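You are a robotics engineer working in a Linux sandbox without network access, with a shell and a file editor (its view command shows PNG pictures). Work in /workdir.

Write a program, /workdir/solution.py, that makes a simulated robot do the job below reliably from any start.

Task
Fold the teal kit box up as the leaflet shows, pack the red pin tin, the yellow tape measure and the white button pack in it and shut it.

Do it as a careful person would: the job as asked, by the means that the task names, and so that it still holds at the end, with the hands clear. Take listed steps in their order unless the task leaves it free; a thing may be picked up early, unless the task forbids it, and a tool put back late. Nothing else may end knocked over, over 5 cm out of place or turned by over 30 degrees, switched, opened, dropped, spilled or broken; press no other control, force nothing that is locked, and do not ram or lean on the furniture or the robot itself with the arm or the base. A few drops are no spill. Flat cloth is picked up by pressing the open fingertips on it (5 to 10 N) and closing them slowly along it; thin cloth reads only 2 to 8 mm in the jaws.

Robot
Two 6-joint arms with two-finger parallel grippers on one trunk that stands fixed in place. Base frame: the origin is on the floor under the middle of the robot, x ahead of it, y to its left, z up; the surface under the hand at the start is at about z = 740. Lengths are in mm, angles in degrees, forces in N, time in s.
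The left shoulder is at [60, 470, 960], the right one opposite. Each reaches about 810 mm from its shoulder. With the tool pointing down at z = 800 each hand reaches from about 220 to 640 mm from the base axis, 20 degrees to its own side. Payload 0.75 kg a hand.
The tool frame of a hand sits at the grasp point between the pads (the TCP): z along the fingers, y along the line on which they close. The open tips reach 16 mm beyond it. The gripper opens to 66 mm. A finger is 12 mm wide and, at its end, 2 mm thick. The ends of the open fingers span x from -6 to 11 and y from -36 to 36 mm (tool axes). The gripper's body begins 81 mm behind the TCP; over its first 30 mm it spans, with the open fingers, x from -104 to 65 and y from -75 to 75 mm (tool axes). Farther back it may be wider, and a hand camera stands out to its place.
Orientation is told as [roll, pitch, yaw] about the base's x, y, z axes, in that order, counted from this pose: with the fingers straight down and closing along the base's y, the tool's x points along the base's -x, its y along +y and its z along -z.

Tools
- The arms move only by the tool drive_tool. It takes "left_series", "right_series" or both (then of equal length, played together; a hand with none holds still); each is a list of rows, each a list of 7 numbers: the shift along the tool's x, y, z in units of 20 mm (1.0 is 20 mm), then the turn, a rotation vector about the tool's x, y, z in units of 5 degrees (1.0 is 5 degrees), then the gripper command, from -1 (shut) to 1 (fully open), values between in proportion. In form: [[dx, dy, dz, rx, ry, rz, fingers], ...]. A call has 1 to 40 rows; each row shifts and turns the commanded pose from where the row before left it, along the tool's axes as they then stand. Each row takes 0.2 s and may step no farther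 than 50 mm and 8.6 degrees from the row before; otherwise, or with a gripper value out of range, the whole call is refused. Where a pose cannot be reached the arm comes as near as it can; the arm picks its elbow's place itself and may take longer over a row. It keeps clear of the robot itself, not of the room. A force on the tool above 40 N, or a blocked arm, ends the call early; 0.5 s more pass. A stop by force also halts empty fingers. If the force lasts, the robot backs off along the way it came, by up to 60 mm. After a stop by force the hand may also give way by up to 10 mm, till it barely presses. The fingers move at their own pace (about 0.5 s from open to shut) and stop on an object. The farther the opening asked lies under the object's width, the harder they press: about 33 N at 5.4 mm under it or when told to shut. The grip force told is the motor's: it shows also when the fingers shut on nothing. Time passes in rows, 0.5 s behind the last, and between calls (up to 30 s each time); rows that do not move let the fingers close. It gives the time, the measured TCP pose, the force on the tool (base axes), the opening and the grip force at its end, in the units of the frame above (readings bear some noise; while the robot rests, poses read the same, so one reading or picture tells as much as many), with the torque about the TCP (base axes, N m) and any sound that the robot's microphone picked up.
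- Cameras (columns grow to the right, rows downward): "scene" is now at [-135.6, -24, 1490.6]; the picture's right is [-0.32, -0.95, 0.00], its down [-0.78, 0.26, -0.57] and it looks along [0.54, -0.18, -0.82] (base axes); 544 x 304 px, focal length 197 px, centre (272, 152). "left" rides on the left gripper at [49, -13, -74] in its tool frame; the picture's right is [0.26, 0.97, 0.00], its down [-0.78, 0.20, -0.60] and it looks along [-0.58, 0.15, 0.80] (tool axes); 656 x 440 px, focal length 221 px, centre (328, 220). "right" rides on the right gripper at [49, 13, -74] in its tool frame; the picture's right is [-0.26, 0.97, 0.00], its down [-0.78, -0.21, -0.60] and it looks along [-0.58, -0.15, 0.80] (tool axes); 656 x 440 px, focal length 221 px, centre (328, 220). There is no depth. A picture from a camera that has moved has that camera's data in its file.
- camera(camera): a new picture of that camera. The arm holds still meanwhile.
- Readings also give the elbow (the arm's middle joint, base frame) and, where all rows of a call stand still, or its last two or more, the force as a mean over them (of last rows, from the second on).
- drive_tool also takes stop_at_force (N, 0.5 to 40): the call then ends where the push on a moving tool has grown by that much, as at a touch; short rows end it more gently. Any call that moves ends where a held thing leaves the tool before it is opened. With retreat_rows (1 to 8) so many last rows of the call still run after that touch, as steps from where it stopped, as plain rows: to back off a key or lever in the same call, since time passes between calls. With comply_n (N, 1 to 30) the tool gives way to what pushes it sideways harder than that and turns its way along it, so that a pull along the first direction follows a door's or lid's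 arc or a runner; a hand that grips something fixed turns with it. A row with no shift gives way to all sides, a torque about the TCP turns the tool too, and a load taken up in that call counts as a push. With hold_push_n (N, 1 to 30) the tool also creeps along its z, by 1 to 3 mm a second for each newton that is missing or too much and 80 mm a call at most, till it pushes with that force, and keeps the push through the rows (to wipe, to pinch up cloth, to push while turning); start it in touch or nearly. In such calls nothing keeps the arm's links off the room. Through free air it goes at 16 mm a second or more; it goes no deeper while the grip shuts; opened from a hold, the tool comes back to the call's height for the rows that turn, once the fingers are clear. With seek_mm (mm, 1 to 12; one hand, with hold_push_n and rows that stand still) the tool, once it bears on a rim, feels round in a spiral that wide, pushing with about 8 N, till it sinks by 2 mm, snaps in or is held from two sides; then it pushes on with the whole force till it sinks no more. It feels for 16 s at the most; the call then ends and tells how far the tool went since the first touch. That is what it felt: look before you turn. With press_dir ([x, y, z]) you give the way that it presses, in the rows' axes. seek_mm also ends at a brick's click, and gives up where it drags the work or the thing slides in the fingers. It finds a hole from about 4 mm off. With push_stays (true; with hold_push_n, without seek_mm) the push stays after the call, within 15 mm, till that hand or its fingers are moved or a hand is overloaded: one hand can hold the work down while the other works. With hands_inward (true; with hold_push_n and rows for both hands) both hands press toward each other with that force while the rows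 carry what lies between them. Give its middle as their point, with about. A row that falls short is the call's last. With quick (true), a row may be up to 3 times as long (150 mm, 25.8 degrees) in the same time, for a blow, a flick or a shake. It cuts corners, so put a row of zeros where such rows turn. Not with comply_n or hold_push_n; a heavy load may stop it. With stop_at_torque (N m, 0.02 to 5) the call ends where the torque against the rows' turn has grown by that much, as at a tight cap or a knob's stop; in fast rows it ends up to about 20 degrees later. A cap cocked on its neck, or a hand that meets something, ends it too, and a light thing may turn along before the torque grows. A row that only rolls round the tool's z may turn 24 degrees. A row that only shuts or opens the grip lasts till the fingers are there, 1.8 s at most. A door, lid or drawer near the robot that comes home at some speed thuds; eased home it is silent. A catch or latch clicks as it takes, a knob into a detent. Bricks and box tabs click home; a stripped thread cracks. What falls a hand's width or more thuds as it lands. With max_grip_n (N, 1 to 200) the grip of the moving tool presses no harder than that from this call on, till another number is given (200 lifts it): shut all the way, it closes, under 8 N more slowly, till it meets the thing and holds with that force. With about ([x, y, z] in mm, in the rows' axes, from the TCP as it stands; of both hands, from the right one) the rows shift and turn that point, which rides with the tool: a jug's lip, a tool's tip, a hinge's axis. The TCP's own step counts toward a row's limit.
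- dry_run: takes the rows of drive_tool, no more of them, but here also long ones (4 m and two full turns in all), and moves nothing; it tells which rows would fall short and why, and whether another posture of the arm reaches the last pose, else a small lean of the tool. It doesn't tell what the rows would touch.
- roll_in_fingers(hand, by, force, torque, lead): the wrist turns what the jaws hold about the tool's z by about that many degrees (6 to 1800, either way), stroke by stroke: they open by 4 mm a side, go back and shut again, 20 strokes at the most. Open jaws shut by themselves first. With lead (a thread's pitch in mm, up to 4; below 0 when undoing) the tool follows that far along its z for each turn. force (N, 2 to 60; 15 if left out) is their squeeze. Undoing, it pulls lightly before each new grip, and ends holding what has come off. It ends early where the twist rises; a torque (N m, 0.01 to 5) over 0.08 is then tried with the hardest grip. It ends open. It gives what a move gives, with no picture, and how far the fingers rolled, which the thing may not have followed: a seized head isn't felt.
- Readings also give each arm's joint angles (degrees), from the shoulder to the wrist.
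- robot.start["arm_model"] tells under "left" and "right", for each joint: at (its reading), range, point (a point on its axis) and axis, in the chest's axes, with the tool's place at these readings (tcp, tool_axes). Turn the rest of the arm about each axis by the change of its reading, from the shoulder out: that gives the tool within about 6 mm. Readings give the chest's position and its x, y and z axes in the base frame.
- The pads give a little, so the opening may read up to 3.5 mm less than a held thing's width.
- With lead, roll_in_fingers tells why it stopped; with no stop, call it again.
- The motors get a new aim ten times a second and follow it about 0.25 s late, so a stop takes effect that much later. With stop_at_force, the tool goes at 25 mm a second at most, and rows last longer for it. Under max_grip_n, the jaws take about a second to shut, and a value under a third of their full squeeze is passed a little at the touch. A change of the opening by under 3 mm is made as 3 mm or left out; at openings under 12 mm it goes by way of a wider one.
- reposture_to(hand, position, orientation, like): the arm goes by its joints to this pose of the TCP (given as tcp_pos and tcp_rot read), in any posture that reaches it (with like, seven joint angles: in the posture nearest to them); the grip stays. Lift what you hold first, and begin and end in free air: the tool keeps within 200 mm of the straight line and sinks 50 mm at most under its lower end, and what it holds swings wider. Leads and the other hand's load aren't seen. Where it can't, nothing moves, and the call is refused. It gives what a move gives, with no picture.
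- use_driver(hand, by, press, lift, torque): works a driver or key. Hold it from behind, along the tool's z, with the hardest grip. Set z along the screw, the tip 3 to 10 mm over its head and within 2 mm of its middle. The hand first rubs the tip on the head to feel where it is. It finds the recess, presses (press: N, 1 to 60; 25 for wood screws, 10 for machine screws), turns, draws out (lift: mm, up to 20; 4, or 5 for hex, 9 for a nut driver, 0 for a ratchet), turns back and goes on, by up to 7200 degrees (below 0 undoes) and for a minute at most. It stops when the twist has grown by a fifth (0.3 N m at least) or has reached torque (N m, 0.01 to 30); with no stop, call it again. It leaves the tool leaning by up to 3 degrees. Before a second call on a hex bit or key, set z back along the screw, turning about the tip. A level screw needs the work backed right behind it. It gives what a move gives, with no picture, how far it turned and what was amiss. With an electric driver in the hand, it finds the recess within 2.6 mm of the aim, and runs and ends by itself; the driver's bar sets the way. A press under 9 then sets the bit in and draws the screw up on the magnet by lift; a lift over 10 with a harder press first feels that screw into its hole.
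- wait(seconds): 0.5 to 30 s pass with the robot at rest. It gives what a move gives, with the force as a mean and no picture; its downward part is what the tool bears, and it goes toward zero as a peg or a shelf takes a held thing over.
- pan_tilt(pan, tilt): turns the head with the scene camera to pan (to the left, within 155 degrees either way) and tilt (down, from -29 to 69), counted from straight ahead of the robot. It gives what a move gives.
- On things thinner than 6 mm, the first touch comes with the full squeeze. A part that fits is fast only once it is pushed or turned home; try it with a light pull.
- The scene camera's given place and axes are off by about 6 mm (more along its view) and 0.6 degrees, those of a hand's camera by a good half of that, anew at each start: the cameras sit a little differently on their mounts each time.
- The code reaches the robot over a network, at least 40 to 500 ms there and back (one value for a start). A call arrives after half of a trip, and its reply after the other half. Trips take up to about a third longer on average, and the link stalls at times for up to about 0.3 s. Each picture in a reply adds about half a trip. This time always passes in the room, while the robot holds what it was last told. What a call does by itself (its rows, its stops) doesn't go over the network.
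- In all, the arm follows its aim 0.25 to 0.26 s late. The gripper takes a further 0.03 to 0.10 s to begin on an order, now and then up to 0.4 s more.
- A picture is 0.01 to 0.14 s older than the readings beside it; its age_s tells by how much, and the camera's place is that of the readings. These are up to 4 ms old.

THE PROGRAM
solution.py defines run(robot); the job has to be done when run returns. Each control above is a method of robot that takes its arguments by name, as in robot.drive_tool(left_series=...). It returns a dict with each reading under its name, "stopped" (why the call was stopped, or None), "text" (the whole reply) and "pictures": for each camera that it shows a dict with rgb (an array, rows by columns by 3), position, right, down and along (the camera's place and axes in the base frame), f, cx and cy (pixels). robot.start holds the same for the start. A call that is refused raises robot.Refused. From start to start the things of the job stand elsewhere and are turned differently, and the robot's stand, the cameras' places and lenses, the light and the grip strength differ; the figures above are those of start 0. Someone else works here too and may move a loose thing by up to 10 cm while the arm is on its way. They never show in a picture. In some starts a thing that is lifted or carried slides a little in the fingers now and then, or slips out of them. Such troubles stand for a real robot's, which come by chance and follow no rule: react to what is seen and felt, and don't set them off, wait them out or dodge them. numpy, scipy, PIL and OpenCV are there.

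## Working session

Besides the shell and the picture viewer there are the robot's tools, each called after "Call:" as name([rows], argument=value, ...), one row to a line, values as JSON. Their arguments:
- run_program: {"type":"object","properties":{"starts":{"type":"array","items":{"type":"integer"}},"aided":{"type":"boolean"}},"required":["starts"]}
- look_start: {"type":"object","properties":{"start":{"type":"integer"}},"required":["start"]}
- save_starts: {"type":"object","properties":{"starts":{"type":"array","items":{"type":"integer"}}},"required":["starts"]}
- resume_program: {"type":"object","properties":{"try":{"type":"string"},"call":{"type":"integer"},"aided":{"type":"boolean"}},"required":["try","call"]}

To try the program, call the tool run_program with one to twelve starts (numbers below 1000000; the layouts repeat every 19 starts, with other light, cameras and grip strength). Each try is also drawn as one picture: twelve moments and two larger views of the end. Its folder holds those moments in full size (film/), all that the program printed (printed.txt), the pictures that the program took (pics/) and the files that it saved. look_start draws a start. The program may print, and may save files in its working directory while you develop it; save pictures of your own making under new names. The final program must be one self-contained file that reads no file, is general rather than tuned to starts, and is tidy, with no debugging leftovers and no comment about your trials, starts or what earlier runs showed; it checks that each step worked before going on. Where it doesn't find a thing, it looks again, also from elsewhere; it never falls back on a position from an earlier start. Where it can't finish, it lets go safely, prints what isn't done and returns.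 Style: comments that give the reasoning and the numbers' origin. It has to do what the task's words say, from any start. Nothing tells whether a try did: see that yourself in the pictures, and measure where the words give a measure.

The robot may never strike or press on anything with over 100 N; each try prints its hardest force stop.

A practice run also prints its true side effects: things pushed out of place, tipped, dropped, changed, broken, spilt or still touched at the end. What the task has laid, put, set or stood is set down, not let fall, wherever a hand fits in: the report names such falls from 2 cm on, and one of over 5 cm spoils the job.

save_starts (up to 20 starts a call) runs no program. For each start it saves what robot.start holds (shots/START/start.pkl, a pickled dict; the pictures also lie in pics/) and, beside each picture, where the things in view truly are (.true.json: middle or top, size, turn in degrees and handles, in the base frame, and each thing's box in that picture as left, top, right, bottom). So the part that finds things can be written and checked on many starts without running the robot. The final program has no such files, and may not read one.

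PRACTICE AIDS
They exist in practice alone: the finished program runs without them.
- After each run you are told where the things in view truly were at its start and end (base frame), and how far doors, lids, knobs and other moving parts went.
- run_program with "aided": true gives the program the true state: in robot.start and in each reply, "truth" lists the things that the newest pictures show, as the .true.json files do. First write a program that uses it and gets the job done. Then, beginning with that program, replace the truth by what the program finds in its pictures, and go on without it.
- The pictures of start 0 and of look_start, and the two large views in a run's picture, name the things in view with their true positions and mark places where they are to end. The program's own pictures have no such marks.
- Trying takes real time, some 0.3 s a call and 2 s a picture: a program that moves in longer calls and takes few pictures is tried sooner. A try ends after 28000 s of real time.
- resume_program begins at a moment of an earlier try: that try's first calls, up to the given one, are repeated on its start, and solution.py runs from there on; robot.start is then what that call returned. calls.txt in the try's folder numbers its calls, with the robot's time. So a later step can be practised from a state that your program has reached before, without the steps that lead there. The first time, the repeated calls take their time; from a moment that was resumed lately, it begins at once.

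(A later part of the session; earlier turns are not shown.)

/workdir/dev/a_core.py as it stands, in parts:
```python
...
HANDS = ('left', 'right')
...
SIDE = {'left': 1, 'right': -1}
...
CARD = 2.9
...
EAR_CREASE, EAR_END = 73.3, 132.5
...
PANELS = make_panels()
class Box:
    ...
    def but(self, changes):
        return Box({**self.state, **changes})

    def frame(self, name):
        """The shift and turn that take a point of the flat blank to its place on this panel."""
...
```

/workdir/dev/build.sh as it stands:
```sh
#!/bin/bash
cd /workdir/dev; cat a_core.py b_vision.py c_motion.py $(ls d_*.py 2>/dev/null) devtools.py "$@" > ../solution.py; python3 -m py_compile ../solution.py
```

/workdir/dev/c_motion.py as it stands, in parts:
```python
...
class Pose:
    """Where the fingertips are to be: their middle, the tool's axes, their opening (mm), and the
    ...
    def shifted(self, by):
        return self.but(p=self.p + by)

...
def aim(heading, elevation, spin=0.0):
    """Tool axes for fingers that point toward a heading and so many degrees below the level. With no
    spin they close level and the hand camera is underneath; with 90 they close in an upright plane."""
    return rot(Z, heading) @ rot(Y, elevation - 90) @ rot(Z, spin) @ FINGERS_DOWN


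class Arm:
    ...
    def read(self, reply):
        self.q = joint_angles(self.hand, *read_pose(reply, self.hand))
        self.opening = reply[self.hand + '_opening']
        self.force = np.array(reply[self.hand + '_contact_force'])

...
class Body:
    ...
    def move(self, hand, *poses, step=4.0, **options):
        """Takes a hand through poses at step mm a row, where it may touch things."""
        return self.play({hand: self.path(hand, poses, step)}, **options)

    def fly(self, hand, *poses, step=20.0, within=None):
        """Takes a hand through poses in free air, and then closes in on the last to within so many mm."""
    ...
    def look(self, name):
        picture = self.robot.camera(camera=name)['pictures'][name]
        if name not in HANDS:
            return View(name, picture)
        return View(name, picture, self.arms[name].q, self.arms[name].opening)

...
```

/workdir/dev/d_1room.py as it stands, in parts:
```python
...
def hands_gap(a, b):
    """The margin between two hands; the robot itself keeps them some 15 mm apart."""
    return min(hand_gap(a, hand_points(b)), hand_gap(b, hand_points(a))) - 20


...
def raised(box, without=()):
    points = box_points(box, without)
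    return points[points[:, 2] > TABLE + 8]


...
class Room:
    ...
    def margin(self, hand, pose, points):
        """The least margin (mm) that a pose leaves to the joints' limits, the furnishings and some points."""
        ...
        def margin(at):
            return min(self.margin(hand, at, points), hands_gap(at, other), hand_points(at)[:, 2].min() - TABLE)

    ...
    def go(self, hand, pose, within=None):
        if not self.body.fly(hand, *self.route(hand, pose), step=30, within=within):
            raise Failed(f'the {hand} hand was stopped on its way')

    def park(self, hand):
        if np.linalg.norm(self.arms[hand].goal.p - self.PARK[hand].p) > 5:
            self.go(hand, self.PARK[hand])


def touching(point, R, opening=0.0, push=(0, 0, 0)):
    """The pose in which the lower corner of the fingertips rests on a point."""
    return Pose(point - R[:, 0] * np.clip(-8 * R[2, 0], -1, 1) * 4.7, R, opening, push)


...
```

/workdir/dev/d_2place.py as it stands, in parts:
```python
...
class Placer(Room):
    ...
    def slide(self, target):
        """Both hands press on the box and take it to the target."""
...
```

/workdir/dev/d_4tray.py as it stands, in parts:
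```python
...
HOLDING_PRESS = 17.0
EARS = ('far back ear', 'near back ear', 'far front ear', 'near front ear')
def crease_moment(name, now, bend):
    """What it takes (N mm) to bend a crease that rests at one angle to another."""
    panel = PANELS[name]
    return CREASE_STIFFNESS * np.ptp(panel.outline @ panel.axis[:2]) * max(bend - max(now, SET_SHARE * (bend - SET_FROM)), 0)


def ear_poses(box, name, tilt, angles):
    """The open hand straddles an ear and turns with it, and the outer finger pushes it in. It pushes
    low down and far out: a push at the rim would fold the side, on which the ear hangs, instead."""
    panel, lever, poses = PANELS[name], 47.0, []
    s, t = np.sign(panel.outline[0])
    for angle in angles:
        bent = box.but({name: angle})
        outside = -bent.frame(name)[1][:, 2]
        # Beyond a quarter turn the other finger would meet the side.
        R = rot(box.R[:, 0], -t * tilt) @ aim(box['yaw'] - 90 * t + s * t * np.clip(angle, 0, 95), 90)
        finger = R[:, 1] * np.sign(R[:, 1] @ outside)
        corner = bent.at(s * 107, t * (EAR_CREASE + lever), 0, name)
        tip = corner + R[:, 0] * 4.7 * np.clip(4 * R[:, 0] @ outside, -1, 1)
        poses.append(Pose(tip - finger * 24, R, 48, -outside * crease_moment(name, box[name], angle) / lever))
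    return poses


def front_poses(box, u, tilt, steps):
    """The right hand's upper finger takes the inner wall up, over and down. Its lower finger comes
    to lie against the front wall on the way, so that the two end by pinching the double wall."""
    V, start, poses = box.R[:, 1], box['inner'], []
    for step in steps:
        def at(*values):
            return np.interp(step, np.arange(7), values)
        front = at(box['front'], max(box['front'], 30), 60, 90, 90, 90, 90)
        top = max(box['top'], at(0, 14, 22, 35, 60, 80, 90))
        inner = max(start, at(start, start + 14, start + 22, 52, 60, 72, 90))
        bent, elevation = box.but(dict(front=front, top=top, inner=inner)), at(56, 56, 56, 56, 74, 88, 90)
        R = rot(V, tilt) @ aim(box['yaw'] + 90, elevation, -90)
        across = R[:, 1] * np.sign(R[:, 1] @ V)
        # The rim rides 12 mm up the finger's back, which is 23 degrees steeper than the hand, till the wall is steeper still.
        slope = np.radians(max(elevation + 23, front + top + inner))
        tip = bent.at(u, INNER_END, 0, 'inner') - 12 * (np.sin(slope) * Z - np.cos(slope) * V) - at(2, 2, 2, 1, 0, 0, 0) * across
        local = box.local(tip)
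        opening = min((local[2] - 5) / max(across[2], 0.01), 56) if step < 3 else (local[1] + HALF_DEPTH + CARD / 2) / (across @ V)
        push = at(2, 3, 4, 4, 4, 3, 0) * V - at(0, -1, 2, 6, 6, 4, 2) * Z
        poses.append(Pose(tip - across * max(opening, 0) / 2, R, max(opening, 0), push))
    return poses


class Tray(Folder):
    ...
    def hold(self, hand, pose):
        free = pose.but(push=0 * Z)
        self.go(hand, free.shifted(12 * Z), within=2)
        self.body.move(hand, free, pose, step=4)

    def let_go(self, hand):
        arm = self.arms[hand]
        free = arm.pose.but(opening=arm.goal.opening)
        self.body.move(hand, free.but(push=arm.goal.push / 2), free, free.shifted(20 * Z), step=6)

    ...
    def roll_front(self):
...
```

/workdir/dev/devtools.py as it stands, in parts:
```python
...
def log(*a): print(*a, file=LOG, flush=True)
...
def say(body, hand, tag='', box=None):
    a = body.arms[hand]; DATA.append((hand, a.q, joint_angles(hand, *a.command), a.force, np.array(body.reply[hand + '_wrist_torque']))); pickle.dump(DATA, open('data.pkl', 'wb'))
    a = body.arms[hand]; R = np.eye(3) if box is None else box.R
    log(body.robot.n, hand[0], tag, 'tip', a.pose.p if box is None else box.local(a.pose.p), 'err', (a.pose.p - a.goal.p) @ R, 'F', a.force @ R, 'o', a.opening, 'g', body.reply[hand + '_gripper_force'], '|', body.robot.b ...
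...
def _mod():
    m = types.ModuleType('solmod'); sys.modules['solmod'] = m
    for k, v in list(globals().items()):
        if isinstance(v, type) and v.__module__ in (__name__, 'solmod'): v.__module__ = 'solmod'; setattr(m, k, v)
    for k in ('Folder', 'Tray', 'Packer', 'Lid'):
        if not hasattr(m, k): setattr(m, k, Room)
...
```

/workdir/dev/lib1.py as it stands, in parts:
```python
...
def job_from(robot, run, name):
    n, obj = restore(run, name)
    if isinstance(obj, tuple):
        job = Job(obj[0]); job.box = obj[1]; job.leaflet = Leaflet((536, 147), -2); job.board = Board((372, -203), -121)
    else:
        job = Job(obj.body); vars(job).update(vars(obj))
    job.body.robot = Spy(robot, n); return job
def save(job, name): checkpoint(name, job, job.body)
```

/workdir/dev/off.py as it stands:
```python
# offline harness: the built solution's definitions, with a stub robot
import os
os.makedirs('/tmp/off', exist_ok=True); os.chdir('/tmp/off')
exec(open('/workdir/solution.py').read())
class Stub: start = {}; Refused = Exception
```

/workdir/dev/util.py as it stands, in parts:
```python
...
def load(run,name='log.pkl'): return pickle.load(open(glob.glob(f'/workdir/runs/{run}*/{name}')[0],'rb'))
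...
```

View /workdir/start0/pics/000_scene.png

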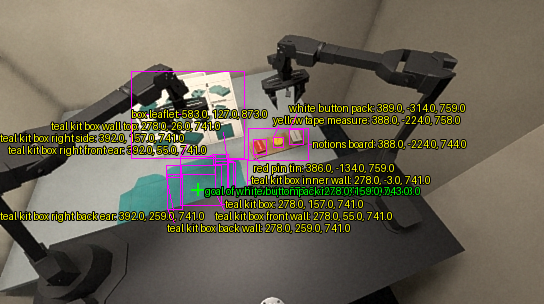

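View /workdir/v/leaf.png

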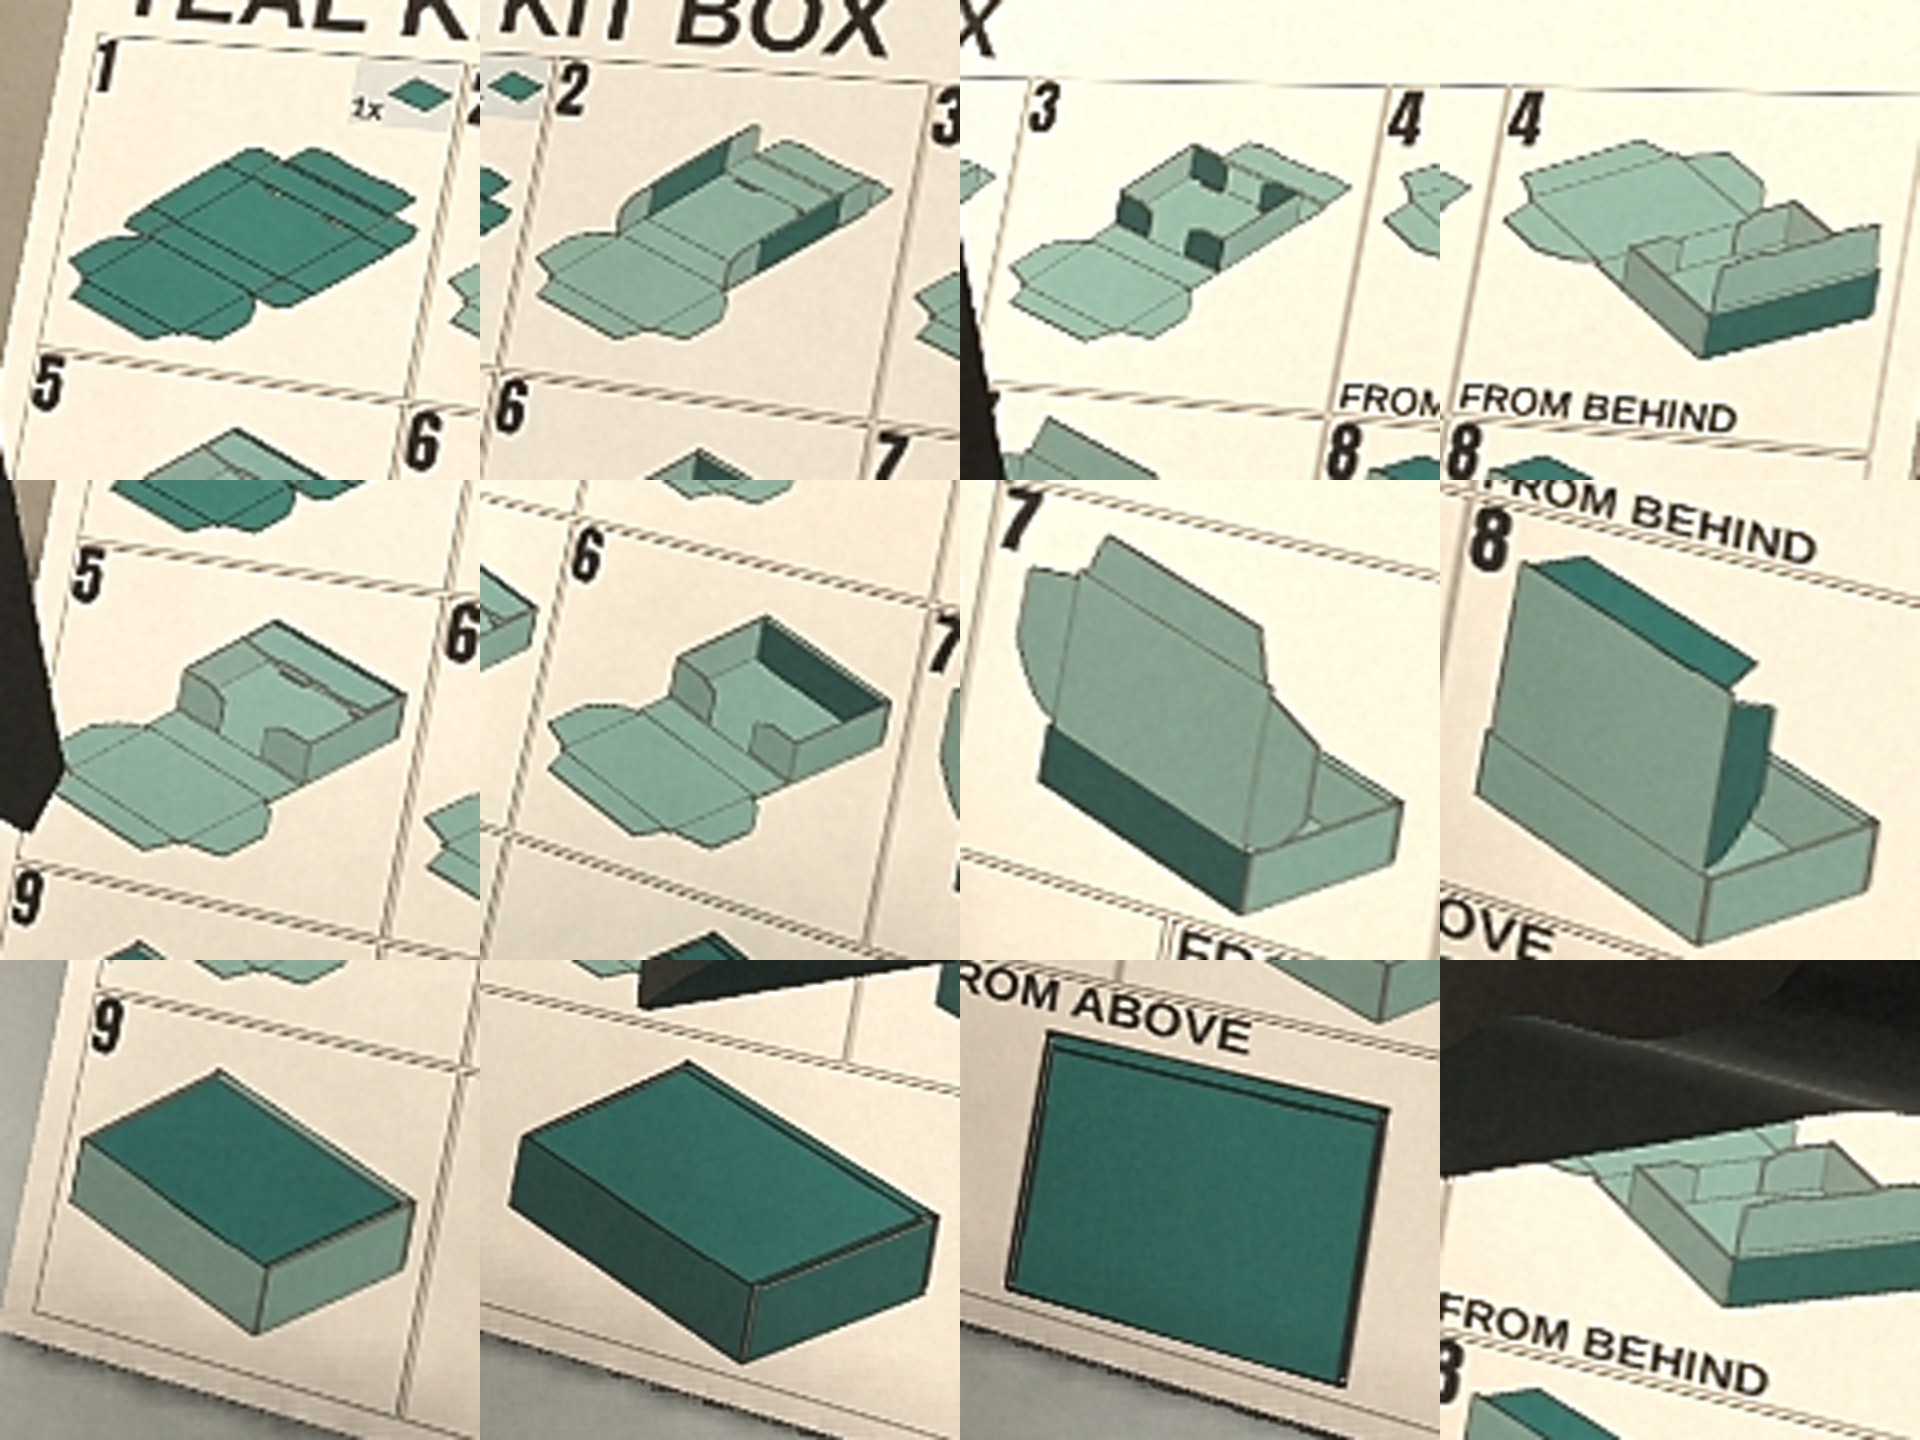

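```bash
cd /workdir; cat shots/16/pics/000_scene.true.json | python3 -c "
import json,sys
d=json.load(sys.stdin)
for t in (d if isinstance(d,list) else d.get('things',d)): print(t)
" | cut -c1-330
```

```text
{'name': 'teal kit box', 'centre': [385.0, 117.0, 741.0], 'size': [178.0, 153.0, 3.0], 'yaw': -4.0, 'tilt': 0, 'foot_top_z': [740.0, 743.0], 'box': [210, 130, 271, 190]}
{'name': 'red pin tin', 'centre': [295.0, -157.0, 759.0], 'size': [66.0, 44.0, 20.0], 'yaw': -118.0, 'tilt': 0, 'foot_top_z': [749.0, 769.0], 'box': [335, 158, 364, 182]}
{'name': 'teal kit box inside', 'top': [385.0, 119.0, 743.0], 'size': [151.0, 116.0], 'yaw': -4.0}
{'name': 'yellow tape measure', 'centre': [372.0, -203.0, 758.0], 'size': [50.0, 50.0, 19.0], 'yaw': -141.0, 'tilt': 0, 'foot_top_z': [749.0, 768.0], 'box': [352, 131, 370, 149]}
{'name': 'white button pack', 'centre': [449.0, -249.0, 759.0], 'size': [70.0, 46.0, 21.0], 'yaw': -125.0, 'tilt': 0, 'foot_top_z': [749.0, 770.0]}
{'name': 'teal kit box left side', 'centre': [270.0, 126.0, 741.0], 'moves': 'turns', 'axis': [0.08, 1.0, 0.0], 'pivot': [296.0, 124.0, 741.0], 'now': 0.0, 'shut_open': [90.0, 0.0], 'box': [212, 185, 272, 209]}
{'name': 'teal kit box left front ear', 'centre': [263.0, 24.0, 741.0], 'handles': [[271.0, 0.0, 741.0]], 'moves': 'turns', 'axis': [-1.0, 0.08, 0.0], 'pivot': [264.0, 53.0, 741.0], 'now': -0.0, 'shut_open': [90.0, 0.0], 'box': [270, 185, 294, 204]}
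{'name': 'teal kit box left back ear', 'centre': [278.0, 227.0, 741.0], 'handles': [[290.0, 248.0, 741.0]], 'moves': 'turns', 'axis': [1.0, -0.08, 0.0], 'pivot': [275.0, 199.0, 741.0], 'now': 0.0, 'shut_open': [90.0, 0.0], 'box': [189, 191, 213, 210]}
{'name': 'teal kit box front wall', 'centre': [377.0, 15.0, 741.0], 'moves': 'turns', 'axis': [-1.0, 0.08, 0.0], 'pivot': [379.0, 41.0, 741.0], 'now': -0.0, 'shut_open': [90.0, 0.0], 'box': [268, 120, 291, 186]}
{'name': 'notions board', 'centre': [372.0, -203.0, 744.0], 'size': [100.0, 270.0, 9.0], 'yaw': -121.0, 'tilt': 0, 'foot_top_z': [740.0, 749.0], 'box': [325, 93, 383, 194]}
{'name': 'teal kit box inner wall', 'centre': [373.0, -42.0, 741.0], 'handles': [[371.0, -59.0, 741.0]], 'moves': 'turns', 'axis': [-1.0, 0.08, 0.0], 'pivot': [375.0, -17.0, 741.0], 'now': -0.0, 'shut_open': [90.0, 0.0], 'box': [287, 121, 312, 183]}
{'name': 'teal kit box wall top', 'centre': [375.0, -14.0, 741.0], 'moves': 'turns', 'axis': [-1.0, 0.08, 0.0], 'pivot': [375.0, -10.0, 741.0], 'now': -0.0, 'shut_open': [90.0, 0.0], 'box': [285, 121, 293, 183]}
{'name': 'teal kit box back wall', 'centre': [393.0, 219.0, 741.0], 'moves': 'turns', 'axis': [1.0, -0.08, 0.0], 'pivot': [391.0, 193.0, 741.0], 'now': -0.0, 'shut_open': [90.0, 0.0], 'box': [190, 162, 211, 191]}
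{'name': 'teal kit box left lid wing', 'centre': [296.0, 327.0, 741.0], 'handles': [[282.0, 340.0, 741.0]], 'moves': 'turns', 'axis': [0.08, 1.0, 0.0], 'pivot': [316.0, 322.0, 741.0], 'now': 0.0, 'shut_open': [90.0, 0.0], 'box': [137, 190, 188, 210]}
{'name': 'teal kit box right side', 'centre': [499.0, 108.0, 741.0], 'moves': 'turns', 'axis': [-0.08, -1.0, 0.0], 'pivot': [474.0, 110.0, 741.0], 'now': 0.0, 'shut_open': [90.0, 0.0], 'box': [255, 105, 264, 120]}
{'name': 'teal kit box lid', 'centre': [400.0, 316.0, 741.0], 'moves': 'turns', 'axis': [1.0, -0.08, 0.0], 'pivot': [394.0, 244.0, 741.0], 'now': 0.0, 'shut_open': [90.0, 0.0], 'box': [134, 131, 191, 194]}
```

```bash
cd /workdir/dev
./lg 021 160 | tail -12; ./lg 022 220 | sed -n 1,60p
```

```text
 -> 412 x=420 y=95 yaw=-2 far=79.1 FBE=-1.8 FW=91.4 near=81.5 NBE=-8.4 NW=90.6 tuck=85.4
STROKE tuck from 85 inset 42 room 25
 417 lean 102 w=52.7 lean 41 in [-44.4 1.3] o 49.4 th 107.0 g 0.2 F [-0.9 4.2 22.5] xy 421.0 96.0 -2.0
 418 fold 162 w=15.2 lean 42 in [-40.3 1.1] o 12.5 th 162.7 g 0.2 F [-3.5 7. 26.] xy 420.0 96.0 -2.0
 ! 419 ['stopped in row 1 (left hand): the force on the tool passed its limit at 46 N (the readings are from after the stop); the commanded pose is now the meas
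 -> 422 x=420 y=90 yaw=-2 far=79.1 FBE=-1.8 FW=91.4 near=81.5 NBE=-8.4 NW=90.6 tuck=89.7
STROKE tuck from 90 inset 42 room 25
 429 lean 102 w=52.7 lean 41 in [-42.9 1.] o 48.4 th 108.0 g 0.1 F [-2.7 4.1 22.7] xy 421.0 91.0 -2.0
 430 fold 165 w=13.0 lean 42 in [-40.5 1.] o 10.7 th 165.4 g 0.1 F [-3.2 6.3 25.6] xy 420.0 92.0 -2.0
 ! 431 ['stopped in row 2 (left hand): the force on the tool passed its limit at 45 N (the readings are from after the stop); the commanded pose is now the meas
 -> 434 x=423 y=87 yaw=-2 far=79.1 FBE=-1.8 FW=91.4 near=81.5 NBE=-8.4 NW=90.6 tuck=93.3
CHECKPOINT end call 434
/workdir/runs/022_start16
 -> 435 x=423 y=87 yaw=-2 far=79.1 FBE=-1.8 FW=91.4 near=81.5 NBE=-8.4 NW=90.6 tuck=93.3
SLIDE -100 to 360.0 140.0 -5.0 need 13 lying 54 cpu 0.7
 lack {'left': array([-0.6, -0.1, -0.]), 'right': array([-3.1, 2. , 0.])}
 lack {'left': array([0.3, -1.7, -0.]), 'right': array([-0.2, 0.2, 0.])}
 -> 446 x=365 y=138 yaw=-5 FFE=-1.3 FW=91.4 near=81.5 NFE=-8.4 NW=90.6 tuck=93.2
STROKE inner from 0 inset 4 room 9
 454 lift 54 lean 49 in [-3.7 0.9] o 30.5 th 7.0 g 0.1 F [1.8 -1. 11.6] xy 367.0 139.0 -6.0
 -> 458 x=366 y=141 yaw=-6 far=79.1 FBE=-1.8 FFE=-1.3 inner=7 near=81.5 NFE=-8.4
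STROKE inner from 7 inset 4 room 13
 465 lift 61 lean 50 in [-2.8 1.4] o 48.6 th 54.3 g 8.5 F [1.8 -0.1 16.2] xy 368.0 143.0 -7.0
 -> 469 x=368 y=146 yaw=-7 far=79.1 FBE=-1.8 FFE=-1.3 inner=23.9 near=81.5 NFE=-8.4
CHECKPOINT inner call 469
EAR far back ear from -2 margin 8 hold [1.3 -46.7 6.] el 48 84
480 l mid tip [65.8 84.4 40.6] err [0.9 -8.3 2.7] F [2.7 0.7 -0.7] o 0.0 g 0.1 | x=368 y=147 yaw=-7 far=129.7 FFE=-1.4 FW=91.4 front=1 inner=23.9 near=81.5 NFE=-8.4
481 l end tip [112.3 72.6 48.] err [23.2 21.4 12.1] F [-2.6 13.1 9.2] o 0.0 g 0.0 | x=368 y=147 yaw=-7 far=71.3 FBE=-0.8 FFE=-1.4 FW=91.4 front=1 inner=23.9 near=81.5 NFE=-8.4
 -> 486 x=368 y=147 yaw=-7 far=80.3 FBE=1.5 FFE=-1.4 FW=91.4 front=0.9 inner=23.9 near=81.4 NFE=-8.4
EAR far back ear from 2 margin 8 hold [1.3 -46.7 6.] el 48 84
492 l mid tip [64.2 80.1 41.6] err [0.9 -7.9 2.9] F [-2. 3. -0.5] o 0.0 g 0.7 | x=369 y=148 yaw=-7 far=127.8 FBE=0.6 FFE=-1.4 FW=91.4 front=1 inner=23.9 near=81.4 NFE=-8.5
493 l end tip [123.2 73.9 41.7] err [28.7 29.7 11.9] F [-2.8 13.5 7.9] o 0.0 g 0.1 | x=369 y=148 yaw=-7 far=52.9 FBE=-4.6 FFE=-1.4 FW=91.4 front=1 inner=23.9 near=81.4 NFE=-8.5
 -> 498 x=369 y=149 yaw=-7 far=80.3 FBE=-1.4 FFE=-1.4 FW=91.4 front=1 inner=23.9 near=81.4 NFE=-8.5
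SLIDE -4 to 390.0 140.0 -5.0 need 13 lying 42 cpu 0.4
 lack {'left': array([-3.1, 0.6, -0.]), 'right': array([2.9, -0.2, 0.])}
 lack {'left': array([-3.2, 0.9, -0.]), 'right': array([2.2, -0.2, -0.])}
 lack {'left': array([-1.5, 0.7, -0.]), 'right': array([-2. , 0.1, 0.])}
 -> 508 x=393 y=140 yaw=-5 FBE=-1.4 FFE=-1.4 FW=91.4 inner=23.9 near=81.4 NFE=-8.5 NW=90.6 tuck=93.1
EAR near back ear from -8 margin 17 hold [41.9 -46.5 5.4] el 58 84
513 l mid tip [-67.1 94.9 35.1] err [-6.1 -1.9 -1.2] F [-9.7 7.2 3.4] o 0.0 g 0.1 | x=399 y=143 yaw=-8 back=-6.7 far=80.2 FBE=-1.4 FFE=-1.4 front=1.7 inner=23.9 lid=5 near=114.5 NBE=17.5 NFE=-8.5 NW=90.6 tilt=2 z=744
514 l end tip [-93.8 43.5 35.4] err [-7.7 -5.7 -0.9] F [1.2 0.1 3.9] o 0.0 g 0.0 | x=399 y=142 yaw=-8 far=80.2 FBE=-1.4 FFE=-1.4 front=1 inner=23.9 near=90.6 NFE=-8.5 NW=90.6
 -> 519 x=399 y=143 yaw=-8 far=80.2 FBE=-1.4 FFE=-1.4 front=0.9 inner=23.9 near=82.4 NBE=1.9 NFE=-8.5 NW=90.6
EAR near back ear from 2 margin 15 hold [41.7 -46.4 5.4] el 58 84
524 l mid tip [-65.3 86.2 37.7] err [-7. -2.5 -0.] F [-10.9 7.4 4.9] o 0.0 g 0.7 | x=406 y=144 yaw=-12 back=-8.4 far=80.2 FFE=-1.4 front=2.1 inner=23.9 lid=6.3 near=116.7 NBE=19.2 NFE=-8.5 NW=90.5 tilt=2 z=744
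525 l end tip [-100.9 38.9 30.3] err [-8.2 -4. -0.3] F [2.1 0.2 2.8] o 0.0 g 0.2 | x=406 y=144 yaw=-12 far=80.2 FBE=-1.4 FFE=-1.4 front=1 inner=23.9 near=82.7 NBE=1.8 NFE=-8.5 NW=90.5
 -> 530 x=407 y=145 yaw=-12 far=80.2 FBE=-1.4 FFE=-1.4 front=1 inner=23.9 near=82.4 NBE=3.1 NFE=-8.5 NW=90.5
SLIDE -100 to 378.0 120.0 -15.0 need 12 lying 13 cpu 5.3
 lack {'left': array([4.1, 3.6, -0.]), 'right': array([0.4, 1. , -0.])}
 lack {'left': array([4. , 3.5, 0.]), 'right': array([0.3, 1. , 0.])}
 lack {'left': array([4.1, 3.4, 0.]), 'right': array([0.1, 1. , 0.])}
 -> 539 x=380 y=121 yaw=-15 FBE=-1.4 FFE=-1.4 FW=91.3 inner=23.9 NFE=-8.5 NW=90.5 tuck=93
EAR far front ear from -1 margin 12 hold [3.9 48. 4.5] el 70 68
544 r mid tip [79. -94.1 41.6] err [13.8 -4.4 3.2] F [-0.1 -14.3 2.4] o 0.0 g 25.8 | x=380 y=121 yaw=-15 back=1.1 far=110.7 FBE=-1.3 FFE=14.2 FW=91.3 front=-4.1 inner=23.9 near=82.2 NBE=3.1 tilt=1 z=743
545 r end tip [107. -51.5 45.9] err [19.6 -4.5 8.6] F [-4.4 -10.9 3.8] o 0.0 g 26.1 | x=380 y=121 yaw=-15 far=84.1 FBE=-1.3 FFE=2.5 FW=91.3 inner=23.9 near=82.2 NBE=3.1
 -> 550 x=380 y=121 yaw=-15 far=80.4 FBE=-1.3 FFE=2.5 FW=91.3 inner=23.9 near=82.2 NBE=3.1
EAR far front ear from 2 margin 12 hold [3.9 48. 4.5] el 70 68
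555 r mid tip [86.1 -89.9 43.8] err [22. -7. 3.9] F [-0.6 -15.3 4.5] o 0.0 g 25.9 | x=381 y=121 yaw=-15 far=99.3 FBE=-1.3 FFE=21.4 front=-1.9 inner=23.9 near=82.2 NBE=3.1 NW=90.5 top=1.4
556 r end tip [122. -48.9 35.2] err [27.1 -9.7 4.2] F [-6.4 -12.5 1.6] o 0.0 g 26.1 | x=381 y=121 yaw=-14 far=79.2 FBE=-1.3 FFE=6.2 inner=23.9 near=82.2 NBE=3.1 NW=90.5 top=1.3
 -> 561 x=381 y=121 yaw=-15 far=80.4 FBE=-1.3 FFE=8 inner=23.9 near=82.2 NBE=3.1 NW=90.5
SLIDE -16 to 402.0 120.0 -5.0 need 14 lying 30 cpu 1.8
 lack {'left': array([2. , -2.4, -0.]), 'right': array([6.2, -3. , -0.])}
 lack {'left': array([1.2, -1.9, -0.]), 'right': array([3.3, -2.5, -0.])}
 lack {'left': array([0.4, -1. , -0.]), 'right': array([-0.3, -1.2, -0.])}
 -> 570 x=403 y=122 yaw=-5 FBE=-1.3 FFE=8 FW=91.3 inner=23.9 NFE=-8.5 NW=90.5 tuck=93
EAR near front ear from -8 margin 12 hold [-0. 100. 2.9] el 66 84
575 r mid tip [-73.8 -90.8 38.5] err [-13.3 3.2 2.6] F [-9.2 -14.1 2.3] o 0.0 g 25.6 | x=404 y=121 yaw=-6 FBE=-1.3 FW=91.3 front=-4.7 inner=23.9 lid=0.8 near=114.3 NBE=2.1 NFE=13.3 NW=90.5 tilt=1 z=744
576 r end tip [-115.3 -38.9 39.1] err [-28. 8.9 2.6] F [-4.3 -12.9 1.6] o 0.0 g 25.5 | x=404 y=121 yaw=-5 far=80.2 FBE=-1.3 FW=91.3 lid=0.6 near=82.4 NBE=1.5 NFE=1.5 NW=90.5 tuck=93
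 -> 581 x=405 y=120 yaw=-5 far=80.2 FBE=-1.3 FW=91.3 inner=23.9 near=82.4 NBE=1.5 NFE=2 NW=90.5
EAR near front ear from 2 margin 13 hold [-0. 100. 2.9] el 66 84
586 r mid tip [-71.8 -82.3 39.7] err [-12.7 5.5 2.] F [-5. -10.8 0.8] o 0.0 g 25.5 | x=406 y=119 yaw=-5 far=80.2 FBE=-1.3 FW=91.3 front=-0.8 inner=23.9 near=116.6 NBE=0.6 NFE=2.4 NW=90.5
587 r end tip [-128.8 -33.1 30.7] err [-34.2 8.6 0.1] F [-3.7 -13.2 1.4] o 0.0 g 26.7 | x=406 y=119 yaw=-5 far=80.2 FBE=-1.3 FW=91.3 near=82.4 NBE=0.6 NFE=2.1 NW=90.5 tuck=93
 -> 592 x=406 y=120 yaw=-5 far=80.2 FBE=-1.3 FW=91.3 inner=23.8 near=82.4 NBE=0.6 NFE=2 NW=90.5
```

```bash
cd /workdir/dev; python3 - <<'E'
import re
s=open('d_4tray.py').read()
a=s.index('def ear_poses'); b=s.index('def front_poses')
s=s[:a]+'''def ear_poses(box, name, angles, elevation=55, spin=0):
    """The open hand straddles an ear's end, and the tip of its outer finger takes the ear round. It pushes
    low down and far out: a push at the rim would fold the side, on which the ear hangs, instead."""
    panel, lever, poses = PANELS[name], 47.0, []
    s, t = np.sign(panel.outline[0])
    for angle in angles:
        bent = box.but({name: angle})
        outside = -bent.frame(name)[1][:, 2]
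        R = aim(box['yaw'] - 90 * t + s * t * np.interp(angle, [60, 135], [0, 35]), elevation, spin)
        finger, upper = R[:, 1] * np.sign(R[:, 1] @ box.R[:, 0] * s), R[:, 0] * np.sign(R[2, 0])
        tip = bent.at(s * np.interp(angle, [45, 110], [104, 110]), t * (EAR_CREASE + lever), 0, name) - 4.7 * upper
        opening = np.interp(angle, [15, 90], [40, 16])
        poses.append(Pose(tip - finger * opening / 2, R, opening, -outside * 2 * crease_moment(name, box[name], angle) / lever))
    return poses


'''+s[b:]
open('d_4tray.py','w').write(s)
E
cat > r.py <<'E'
class Job(Tray):
    def holder(self, hand, u, v, el=50, spin=0):
        return touching(self.box.at(u, v, CARD), aim(self.box['yaw'] - 90 * SIDE[hand], el, spin), 0, -HOLDING_PRESS * Z)
    def ear(self, name, bend):
        box = self.box; t = np.sign(PANELS[name].outline[0][1]); pusher, holder = HANDS if t > 0 else HANDS[::-1]
        poses = ear_poses(box, name, np.linspace(box[name] - 15, bend, 25)); hold = self.holder(holder, 0, -45 * t)
        log('EAR', name, [round(self.margin(pusher, p, raised(box, [name, PANELS[name].parent]))) for p in poses[::6]], round(self.margin(holder, hold, raised(box))), round(min(hands_gap(p, hold) for p in poses)))
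        if DRY: self.box = box.but({name: 75}); return
        self.park(holder)
        self.go(pusher, poses[0].shifted(55 * Z)); self.hold(holder, hold)
        self.body.fly(pusher, poses[0], step=10, within=2); self.body.look(pusher); self.body.look('scene')
        for i in range(0, 24, 4):
            self.body.move(pusher, *poses[i:i + 5], step=6); say(self.body, pusher, round(box[name] - 15 + (bend + 15 - box[name]) * (i + 4) / 24), self.box)
        back = ear_poses(box.but({name: 180}), name, np.linspace(bend, 50, 6))
        self.body.move(pusher, *back, back[-1].shifted(60 * Z), step=10)
        self.let_go(holder); self.observe(pusher, holder)
    def best_front(self, box):
        poses = front_poses(box, 0, 0, (0, 2, 3, 4, 5, 6)); hold = self.holder('left', 0, 45)
        log([round(self.margin('right', p, raised(box, ['front', 'top', 'inner']))) for p in poses], round(self.margin('left', hold, raised(box))), [round(hands_gap(p, hold)) for p in poses])
        return 1, 0, hold
DRY = False
def run(robot):
    job = job_from(robot, '022', 'inner'); job.observe()
    for name in EARS:
        job.ear(name, 140)
        if job.box[name] < 50: return
    save(job, 'ears')
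E
./build.sh lib1.py r.py; cat > t5.py <<'E'
exec(open('/workdir/dev/off.py').read())
DRY = True; log = print
job = job_from(Stub, '022', 'inner')
for x, y, yaw in [(368, 146, -7), (360, 80, 0), (360, 40, 0)]:
    job.box = job.box.but(dict(x=x, y=y, yaw=yaw, **{n: 0 for n in EARS})); print(x, y, yaw)
    for name in EARS: job.ear(name, 140)
    job.best_front(job.box)
E
python3 t5.py
```

```text
368 146 -7
EAR far back ear [-1, 4, 15, 48, 52] 26 26
EAR near back ear [0, 4, 16, 37, 15] 26 25
EAR far front ear [19, 21, 37, 39, 27] 12 26
EAR near front ear [9, 20, 36, 37, 15] 12 25
[13, 49, 27, 18, -100, -100] 12 [184, 105, 60, 25, 5, 8]
360 80 0
EAR far back ear [-1, 4, 15, 48, 52] 26 26
EAR near back ear [0, 4, 16, 37, 15] 26 25
EAR far front ear [19, 21, 31, 39, 52] 12 26
EAR near front ear [12, 17, 22, 34, 15] 12 25
[3, 49, 27, 25, 23, 21] 12 [184, 105, 60, 25, 5, 8]
360 40 0
EAR far back ear [-1, 4, 15, 48, 52] 14 26
EAR near back ear [0, 4, 16, 37, 15] 14 25
EAR far front ear [11, 17, 23, 31, 52] 12 26
EAR near front ear [7, 12, 17, 26, 15] 12 25
[3, 47, 27, 25, 23, 21] 12 [184, 105, 60, 25, 5, 8]
```

Call:
resume_program(try="022_start16", call=469, aided=true)

```text
start 16: the program ran to its end; ended at 1188 s after 88 calls; force stops 0; side effects: none; picture: runs/023_start16/film.png
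truly, at the start (base frame, mm): teal kit box middle [385.0, 117.0, 741.0], turned -4.0 degrees; red pin tin middle [295.0, -157.0, 759.0], turned -118.0 degrees; teal kit box inside top [385.0, 119.0, 743.0], turned -4.0 degrees; yellow tape measure middle [372.0, -203.0, 758.0], turned -141.0 degrees; white button pack middle [449.0, -249.0, 759.0], turned -125.0 degrees; teal kit box left side middle [270.0, 126.0, 741.0], turned to 0.0 degrees (shut 90.0, open 0.0); teal kit box left front ear middle [263.0, 24.0, 741.0], turned to -0.0 degrees (shut 90.0, open 0.0); teal kit box left back ear middle [278.0, 227.0, 741.0], turned to 0.0 degrees (shut 90.0, open 0.0); teal kit box front wall middle [377.0, 15.0, 741.0], turned to -0.0 degrees (shut 90.0, open 0.0); notions board middle [372.0, -203.0, 744.0], turned -121.0 degrees; teal kit box inner wall middle [373.0, -42.0, 741.0], turned to -0.0 degrees (shut 90.0, open 0.0); teal kit box wall top middle [375.0, -14.0, 741.0], turned to -0.0 degrees (shut 90.0, open 0.0); teal kit box back wall middle [393.0, 219.0, 741.0], turned to -0.0 degrees (shut 90.0, open 0.0); teal kit box left lid wing middle [296.0, 327.0, 741.0], turned to 0.0 degrees (shut 90.0, open 0.0); teal kit box right side middle [499.0, 108.0, 741.0], turned to 0.0 degrees (shut 90.0, open 0.0); teal kit box lid middle [400.0, 316.0, 741.0], turned to 0.0 degrees (shut 90.0, open 0.0)
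truly, at the end (base frame, mm): teal kit box middle [369.0, 149.0, 742.0], turned -7.0 degrees; red pin tin middle [295.0, -157.0, 759.0], turned -118.0 degrees; teal kit box inside top [369.0, 150.0, 743.0], turned -7.0 degrees; white button pack middle [449.0, -249.0, 759.0], turned -125.0 degrees; teal kit box back wall middle [382.0, 250.0, 742.0], turned to 0.0 degrees (shut 90.0, open 0.0); teal kit box right back ear middle [451.0, 219.0, 775.0], turned to 76.7 degrees (shut 90.0, open 0.0); teal kit box left front ear middle [288.0, 84.0, 777.0], turned to 88.3 degrees (shut 90.0, open 0.0); teal kit box left back ear middle [306.0, 236.0, 776.0], turned to 78.9 degrees (shut 90.0, open 0.0); teal kit box inner wall middle [350.0, -7.0, 752.0], turned to 23.9 degrees (shut 90.0, open 0.0); teal kit box right side middle [466.0, 137.0, 766.0], turned to 69.4 degrees (shut 90.0, open 0.0); teal kit box front wall middle [356.0, 47.0, 742.0], turned to 0.0 degrees (shut 90.0, open 0.0); teal kit box wall top middle [353.0, 19.0, 742.0], turned to -0.0 degrees (shut 90.0, open 0.0); teal kit box left side middle [270.0, 161.0, 765.0], turned to 65.6 degrees (shut 90.0, open 0.0); teal kit box right front ear middle [430.0, 60.0, 775.0], turned to 76.2 degrees (shut 90.0, open 0.0); teal kit box lid middle [394.0, 347.0, 741.0], turned to -0.0 degrees (shut 90.0, open 0.0); teal kit box right lid wing middle [478.0, 339.0, 761.0], turned to 91.3 degrees (shut 90.0, open 0.0)
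truly, parts that move: teal kit box left side turns from 90 (shut) to 0 (open) degrees: 0 at the start, 0 to 81.5 on the way, 65.6 at the end; teal kit box left front ear turns from 90 (shut) to 0 (open) degrees: -0 at the start, -8.5 to 172 on the way, 88.3 at the end; teal kit box left back ear turns from 90 (shut) to 0 (open) degrees: 0 at the start, -8.4 to 156.1 on the way, 78.9 at the end; teal kit box front wall turns from 90 (shut) to 0 (open) degrees: -0 at the start, -0.1 to -0 on the way, 0 at the end; teal kit box inner wall turns from 90 (shut) to 0 (open) degrees: -0 at the start, -0 to 54.3 on the way, 23.9 at the end; teal kit box wall top turns from 90 (shut) to 0 (open) degrees: -0 at the start, -0 to 7.6 on the way, -0 at the end; teal kit box back wall turns from 90 (shut) to 0 (open) degrees: -0 at the start, -0 to -0 on the way, 0 at the end; teal kit box left lid wing turns from 90 (shut) to 0 (open) degrees: 0 at the start, 0 to 90.6 on the way, 90.6 at the end
```

```bash
cd /workdir/dev; ./lg "" 220
```

```text
/workdir/runs/023_start16
 -> 470 x=368 y=146 yaw=-7 far=79.1 FBE=-1.8 FW=91.4 inner=23.9 near=81.5 NFE=-8.4
EAR far back ear [-1, 4, 15, 48, 52] 28 26
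482 l 9 tip [64.8 122.1 13.8] err [-1. -1.6 -0.8] F [6. 0.5 -3.9] o 39.0 g 0.2 | x=369 y=147 yaw=-7 far=81.5 FBE=14.9 FFE=-1.3 FW=91.4 inner=23.9 near=81.5 NFE=-8.4
483 l 35 tip [46.7 113.1 18.] err [-2.8 -3.2 -0.4] F [7.5 0.5 -4.9] o 33.5 g 0.4 | x=369 y=147 yaw=-7 far=80.5 FBE=45.5 FFE=-1.3 FW=91.4 inner=23.9 near=81.5 NFE=-8.4
484 l 62 tip [35.9 92.1 22.8] err [-3.7 -8.5 0.1] F [6.5 0.5 -5.] o 24.6 g 1.0 | x=369 y=147 yaw=-7 far=79.3 FBE=77.1 FFE=-1.3 FW=91.4 inner=23.9 near=81.5 NFE=-8.4
485 l 88 tip [35.2 66.3 28.4] err [-2.4 -12.2 2.1] F [6. 0. -4.9] o 15.7 g 0.1 | x=369 y=147 yaw=-7 far=78.4 FBE=103.9 FFE=-1.3 inner=23.9 near=81.5 NBE=-8.4 NFE=-8.4
486 l 114 tip [42. 44.4 33.3] err [0.7 -11.3 5.7] F [5.7 -1.1 -3.8] o 15.6 g 0.0 | x=369 y=147 yaw=-7 far=75.2 FBE=125.1 FFE=-1.3 inner=23.9 near=81.4 NBE=-8.4 NFE=-8.4
487 l 140 tip [58.9 29.4 32.3] err [5.4 -7.4 7.] F [-4.4 4.1 1.6] o 15.6 g 0.0 | x=369 y=147 yaw=-7 far=72.3 FBE=146.3 FFE=-1.3 FW=91.4 inner=23.9 near=81.4 NBE=-8.4 NFE=-8.4
 -> 492 x=369 y=148 yaw=-7 far=72.2 FBE=76.7 FFE=-1.3 FW=91.4 inner=23.9 near=81.4 NFE=-8.5
EAR near back ear [-2, 2, 13, 42, 17] 28 25
503 l 4 tip [-68.1 122.7 14.6] err [1.5 -1.5 0.7] F [-1.6 -0.1 1.8] o 38.9 g 0.1 | x=369 y=148 yaw=-7 far=72.2 FFE=-1.3 inner=23.9 near=81.4 NBE=5 NFE=-8.5 NW=90.6
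504 l 31 tip [-48. 116.7 18.3] err [3. -1.4 1.2] F [-4.5 3.1 2.9] o 36.0 g 0.8 | x=369 y=148 yaw=-7 far=72.2 FFE=-1.3 inner=23.9 near=80.4 NBE=34.4 NFE=-8.5 NW=90.6
505 l 58 tip [-37.3 101.2 23.5] err [2.3 -1.9 2.8] F [-4.6 2.3 1.5] o 27.2 g 0.5 | x=369 y=148 yaw=-7 far=72.2 FBE=76.7 inner=23.9 near=77.8 NBE=63.5 NFE=-8.5 NW=90.6
506 l 86 tip [-37.1 75.2 27.5] err [-0.8 -5.2 3.2] F [-3.9 2.7 1.7] o 18.3 g 0.0 | x=369 y=148 yaw=-7 far=72.2 FBE=76.7 FFE=-1.3 inner=23.9 near=78 NBE=94.5 NFE=-8.5
507 l 113 tip [-43.7 49.7 29.4] err [-3.9 -6.9 3.4] F [-4.1 2.7 2.1] o 15.2 g 0.1 | x=369 y=148 yaw=-7 far=72.2 FBE=76.7 FFE=-1.3 inner=23.9 near=76.3 NBE=124.7 NFE=-8.5 NW=90.6
508 l 140 tip [-63.2 31. 24.9] err [-10.7 -5.8 0.7] F [-2.8 2.1 2.] o 15.2 g 0.1 | x=369 y=148 yaw=-7 far=72.2 FBE=76.7 FFE=-1.3 inner=23.9 near=73.5 NBE=156.1 NFE=-8.5 NW=90.6
 -> 513 x=369 y=149 yaw=-7 far=72.2 FBE=76.7 FFE=-1.3 inner=23.9 near=73 NBE=78.9 NFE=-8.5 NW=90.6
EAR far front ear [17, 22, 41, 44, 25] 15 29
524 r 10 tip [67.2 -120.2 17.5] err [-0.1 3.5 2.4] F [5.8 5.5 -4.8] o 40.0 g 0.2 | x=369 y=149 yaw=-7 far=80 FBE=76.7 FFE=13.2 inner=23.9 near=73 NBE=78.9 NFE=-8.5
525 r 36 tip [46.5 -109.1 25.3] err [-5.3 7. 4.3] F [4.7 4.8 -4.9] o 33.3 g 0.3 | x=369 y=149 yaw=-7 far=79.9 FBE=76.7 FFE=50.8 inner=23.9 near=73 NBE=78.9 NFE=-8.5
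526 r 62 tip [32.8 -91.9 30.5] err [-9.9 8.5 3.6] F [-2.8 -8. 3.] o 24.4 g 0.0 | x=369 y=149 yaw=-7 far=79.4 FBE=76.7 FFE=78.9 inner=23.9 near=73 NBE=78.9 NFE=-8.5
527 r 88 tip [32.8 -68.6 36.] err [-8.3 9.7 4.9] F [-2.4 -4.8 1.9] o 18.4 g 0.1 | x=369 y=149 yaw=-7 far=78.7 FBE=76.7 FFE=101.4 inner=23.9 near=73 NBE=78.9 NFE=-8.5
528 r 114 tip [46.3 -51.3 37.7] err [1.2 4.3 5.6] F [-2.2 -4.9 2.4] o 15.4 g 0.0 | x=369 y=149 yaw=-7 far=74.4 FBE=76.7 FFE=121.4 inner=23.9 near=73 NBE=78.9 NFE=-8.5
529 r 140 tip [67.6 -39.2 31.] err [10.8 -2.4 2.7] F [-4.6 -9.8 2.3] o 15.4 g 0.0 | x=369 y=149 yaw=-7 far=69.4 FBE=76.7 FFE=148.1 inner=23.9 near=73 NBE=78.9 NW=90.6
 -> 534 x=369 y=149 yaw=-7 far=69.4 FBE=76.7 FFE=76.2 inner=23.9 near=73 NBE=78.9 NFE=-8.5 NW=90.6
EAR near front ear [2, 20, 42, 43, 17] 15 28
547 r 4 tip [-68.8 -123.3 16.5] err [3.1 0.8 2.9] F [-0.8 -0.7 -4.3] o 40.5 g 0.3 | x=369 y=149 yaw=-7 far=69.4 FBE=76.7 FFE=76.2 inner=23.9 near=79.6 NBE=78.9 NFE=4.7
548 r 31 tip [-50.9 -117.8 21.1] err [3.1 0.4 1.3] F [-4.2 -5.4 2.5] o 34.5 g 0.6 | x=369 y=149 yaw=-7 far=69.4 FBE=76.7 FFE=76.2 inner=23.9 near=80.8 NBE=78.9 NFE=31.9
549 r 58 tip [-38.4 -102. 27.6] err [4.8 1.1 1.9] F [-3. -6.5 1.5] o 25.7 g 0.3 | x=369 y=149 yaw=-7 far=69.4 FBE=76.7 FFE=76.2 inner=23.9 near=77.9 NBE=78.9 NFE=63.7
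550 r 86 tip [-40.9 -76.4 34.5] err [-0.4 4. 4.2] F [-3.7 -6.4 2.5] o 16.8 g 0.1 | x=369 y=149 yaw=-7 far=69.4 FBE=76.7 FFE=76.2 inner=23.9 near=76.7 NBE=78.9 NFE=94
551 r 113 tip [-53. -51.5 35.] err [-8.7 5.1 3.3] F [-2.8 -8.1 2.5] o 16.7 g 0.1 | x=369 y=149 yaw=-7 far=69.4 FBE=76.7 FFE=76.2 inner=23.9 near=72.1 NBE=78.9 NFE=128.2
552 r 140 tip [-83.6 -29.9 29.] err [-27.1 6.9 1.] F [-4.2 -10.4 2.5] o 16.7 g 0.1 | x=369 y=149 yaw=-7 far=69.4 FBE=76.7 FFE=76.2 inner=23.9 near=61.7 NBE=78.9 NFE=172
 -> 557 x=369 y=149 yaw=-7 far=69.4 FBE=76.7 FFE=76.2 FW=91.3 inner=23.9 near=65.6 NBE=78.9 NFE=88.3
CHECKPOINT ears call 557
```

```bash
cd /workdir/dev
python3 - <<'E'
s=open('r.py').read()
s=s[:s.index('def run(robot)')]+'''def run(robot):
    job = job_from(robot, '023', 'ears')
    job.slide(job.box.but(dict(x=360, y=70, yaw=0))); job.observe(); save(job, 'placed')
    job.roll_front(); save(job, 'front')
'''
open('r.py','w').write(s)
s=open('devtools.py').read().replace("('Folder', 'Tray', 'Packer', 'Lid')","('Folder', 'Tray', 'Packer', 'Lid', 'Job')")
open('devtools.py','w').write(s)
E
./build.sh lib1.py r.py
```

```text
(no output)
```

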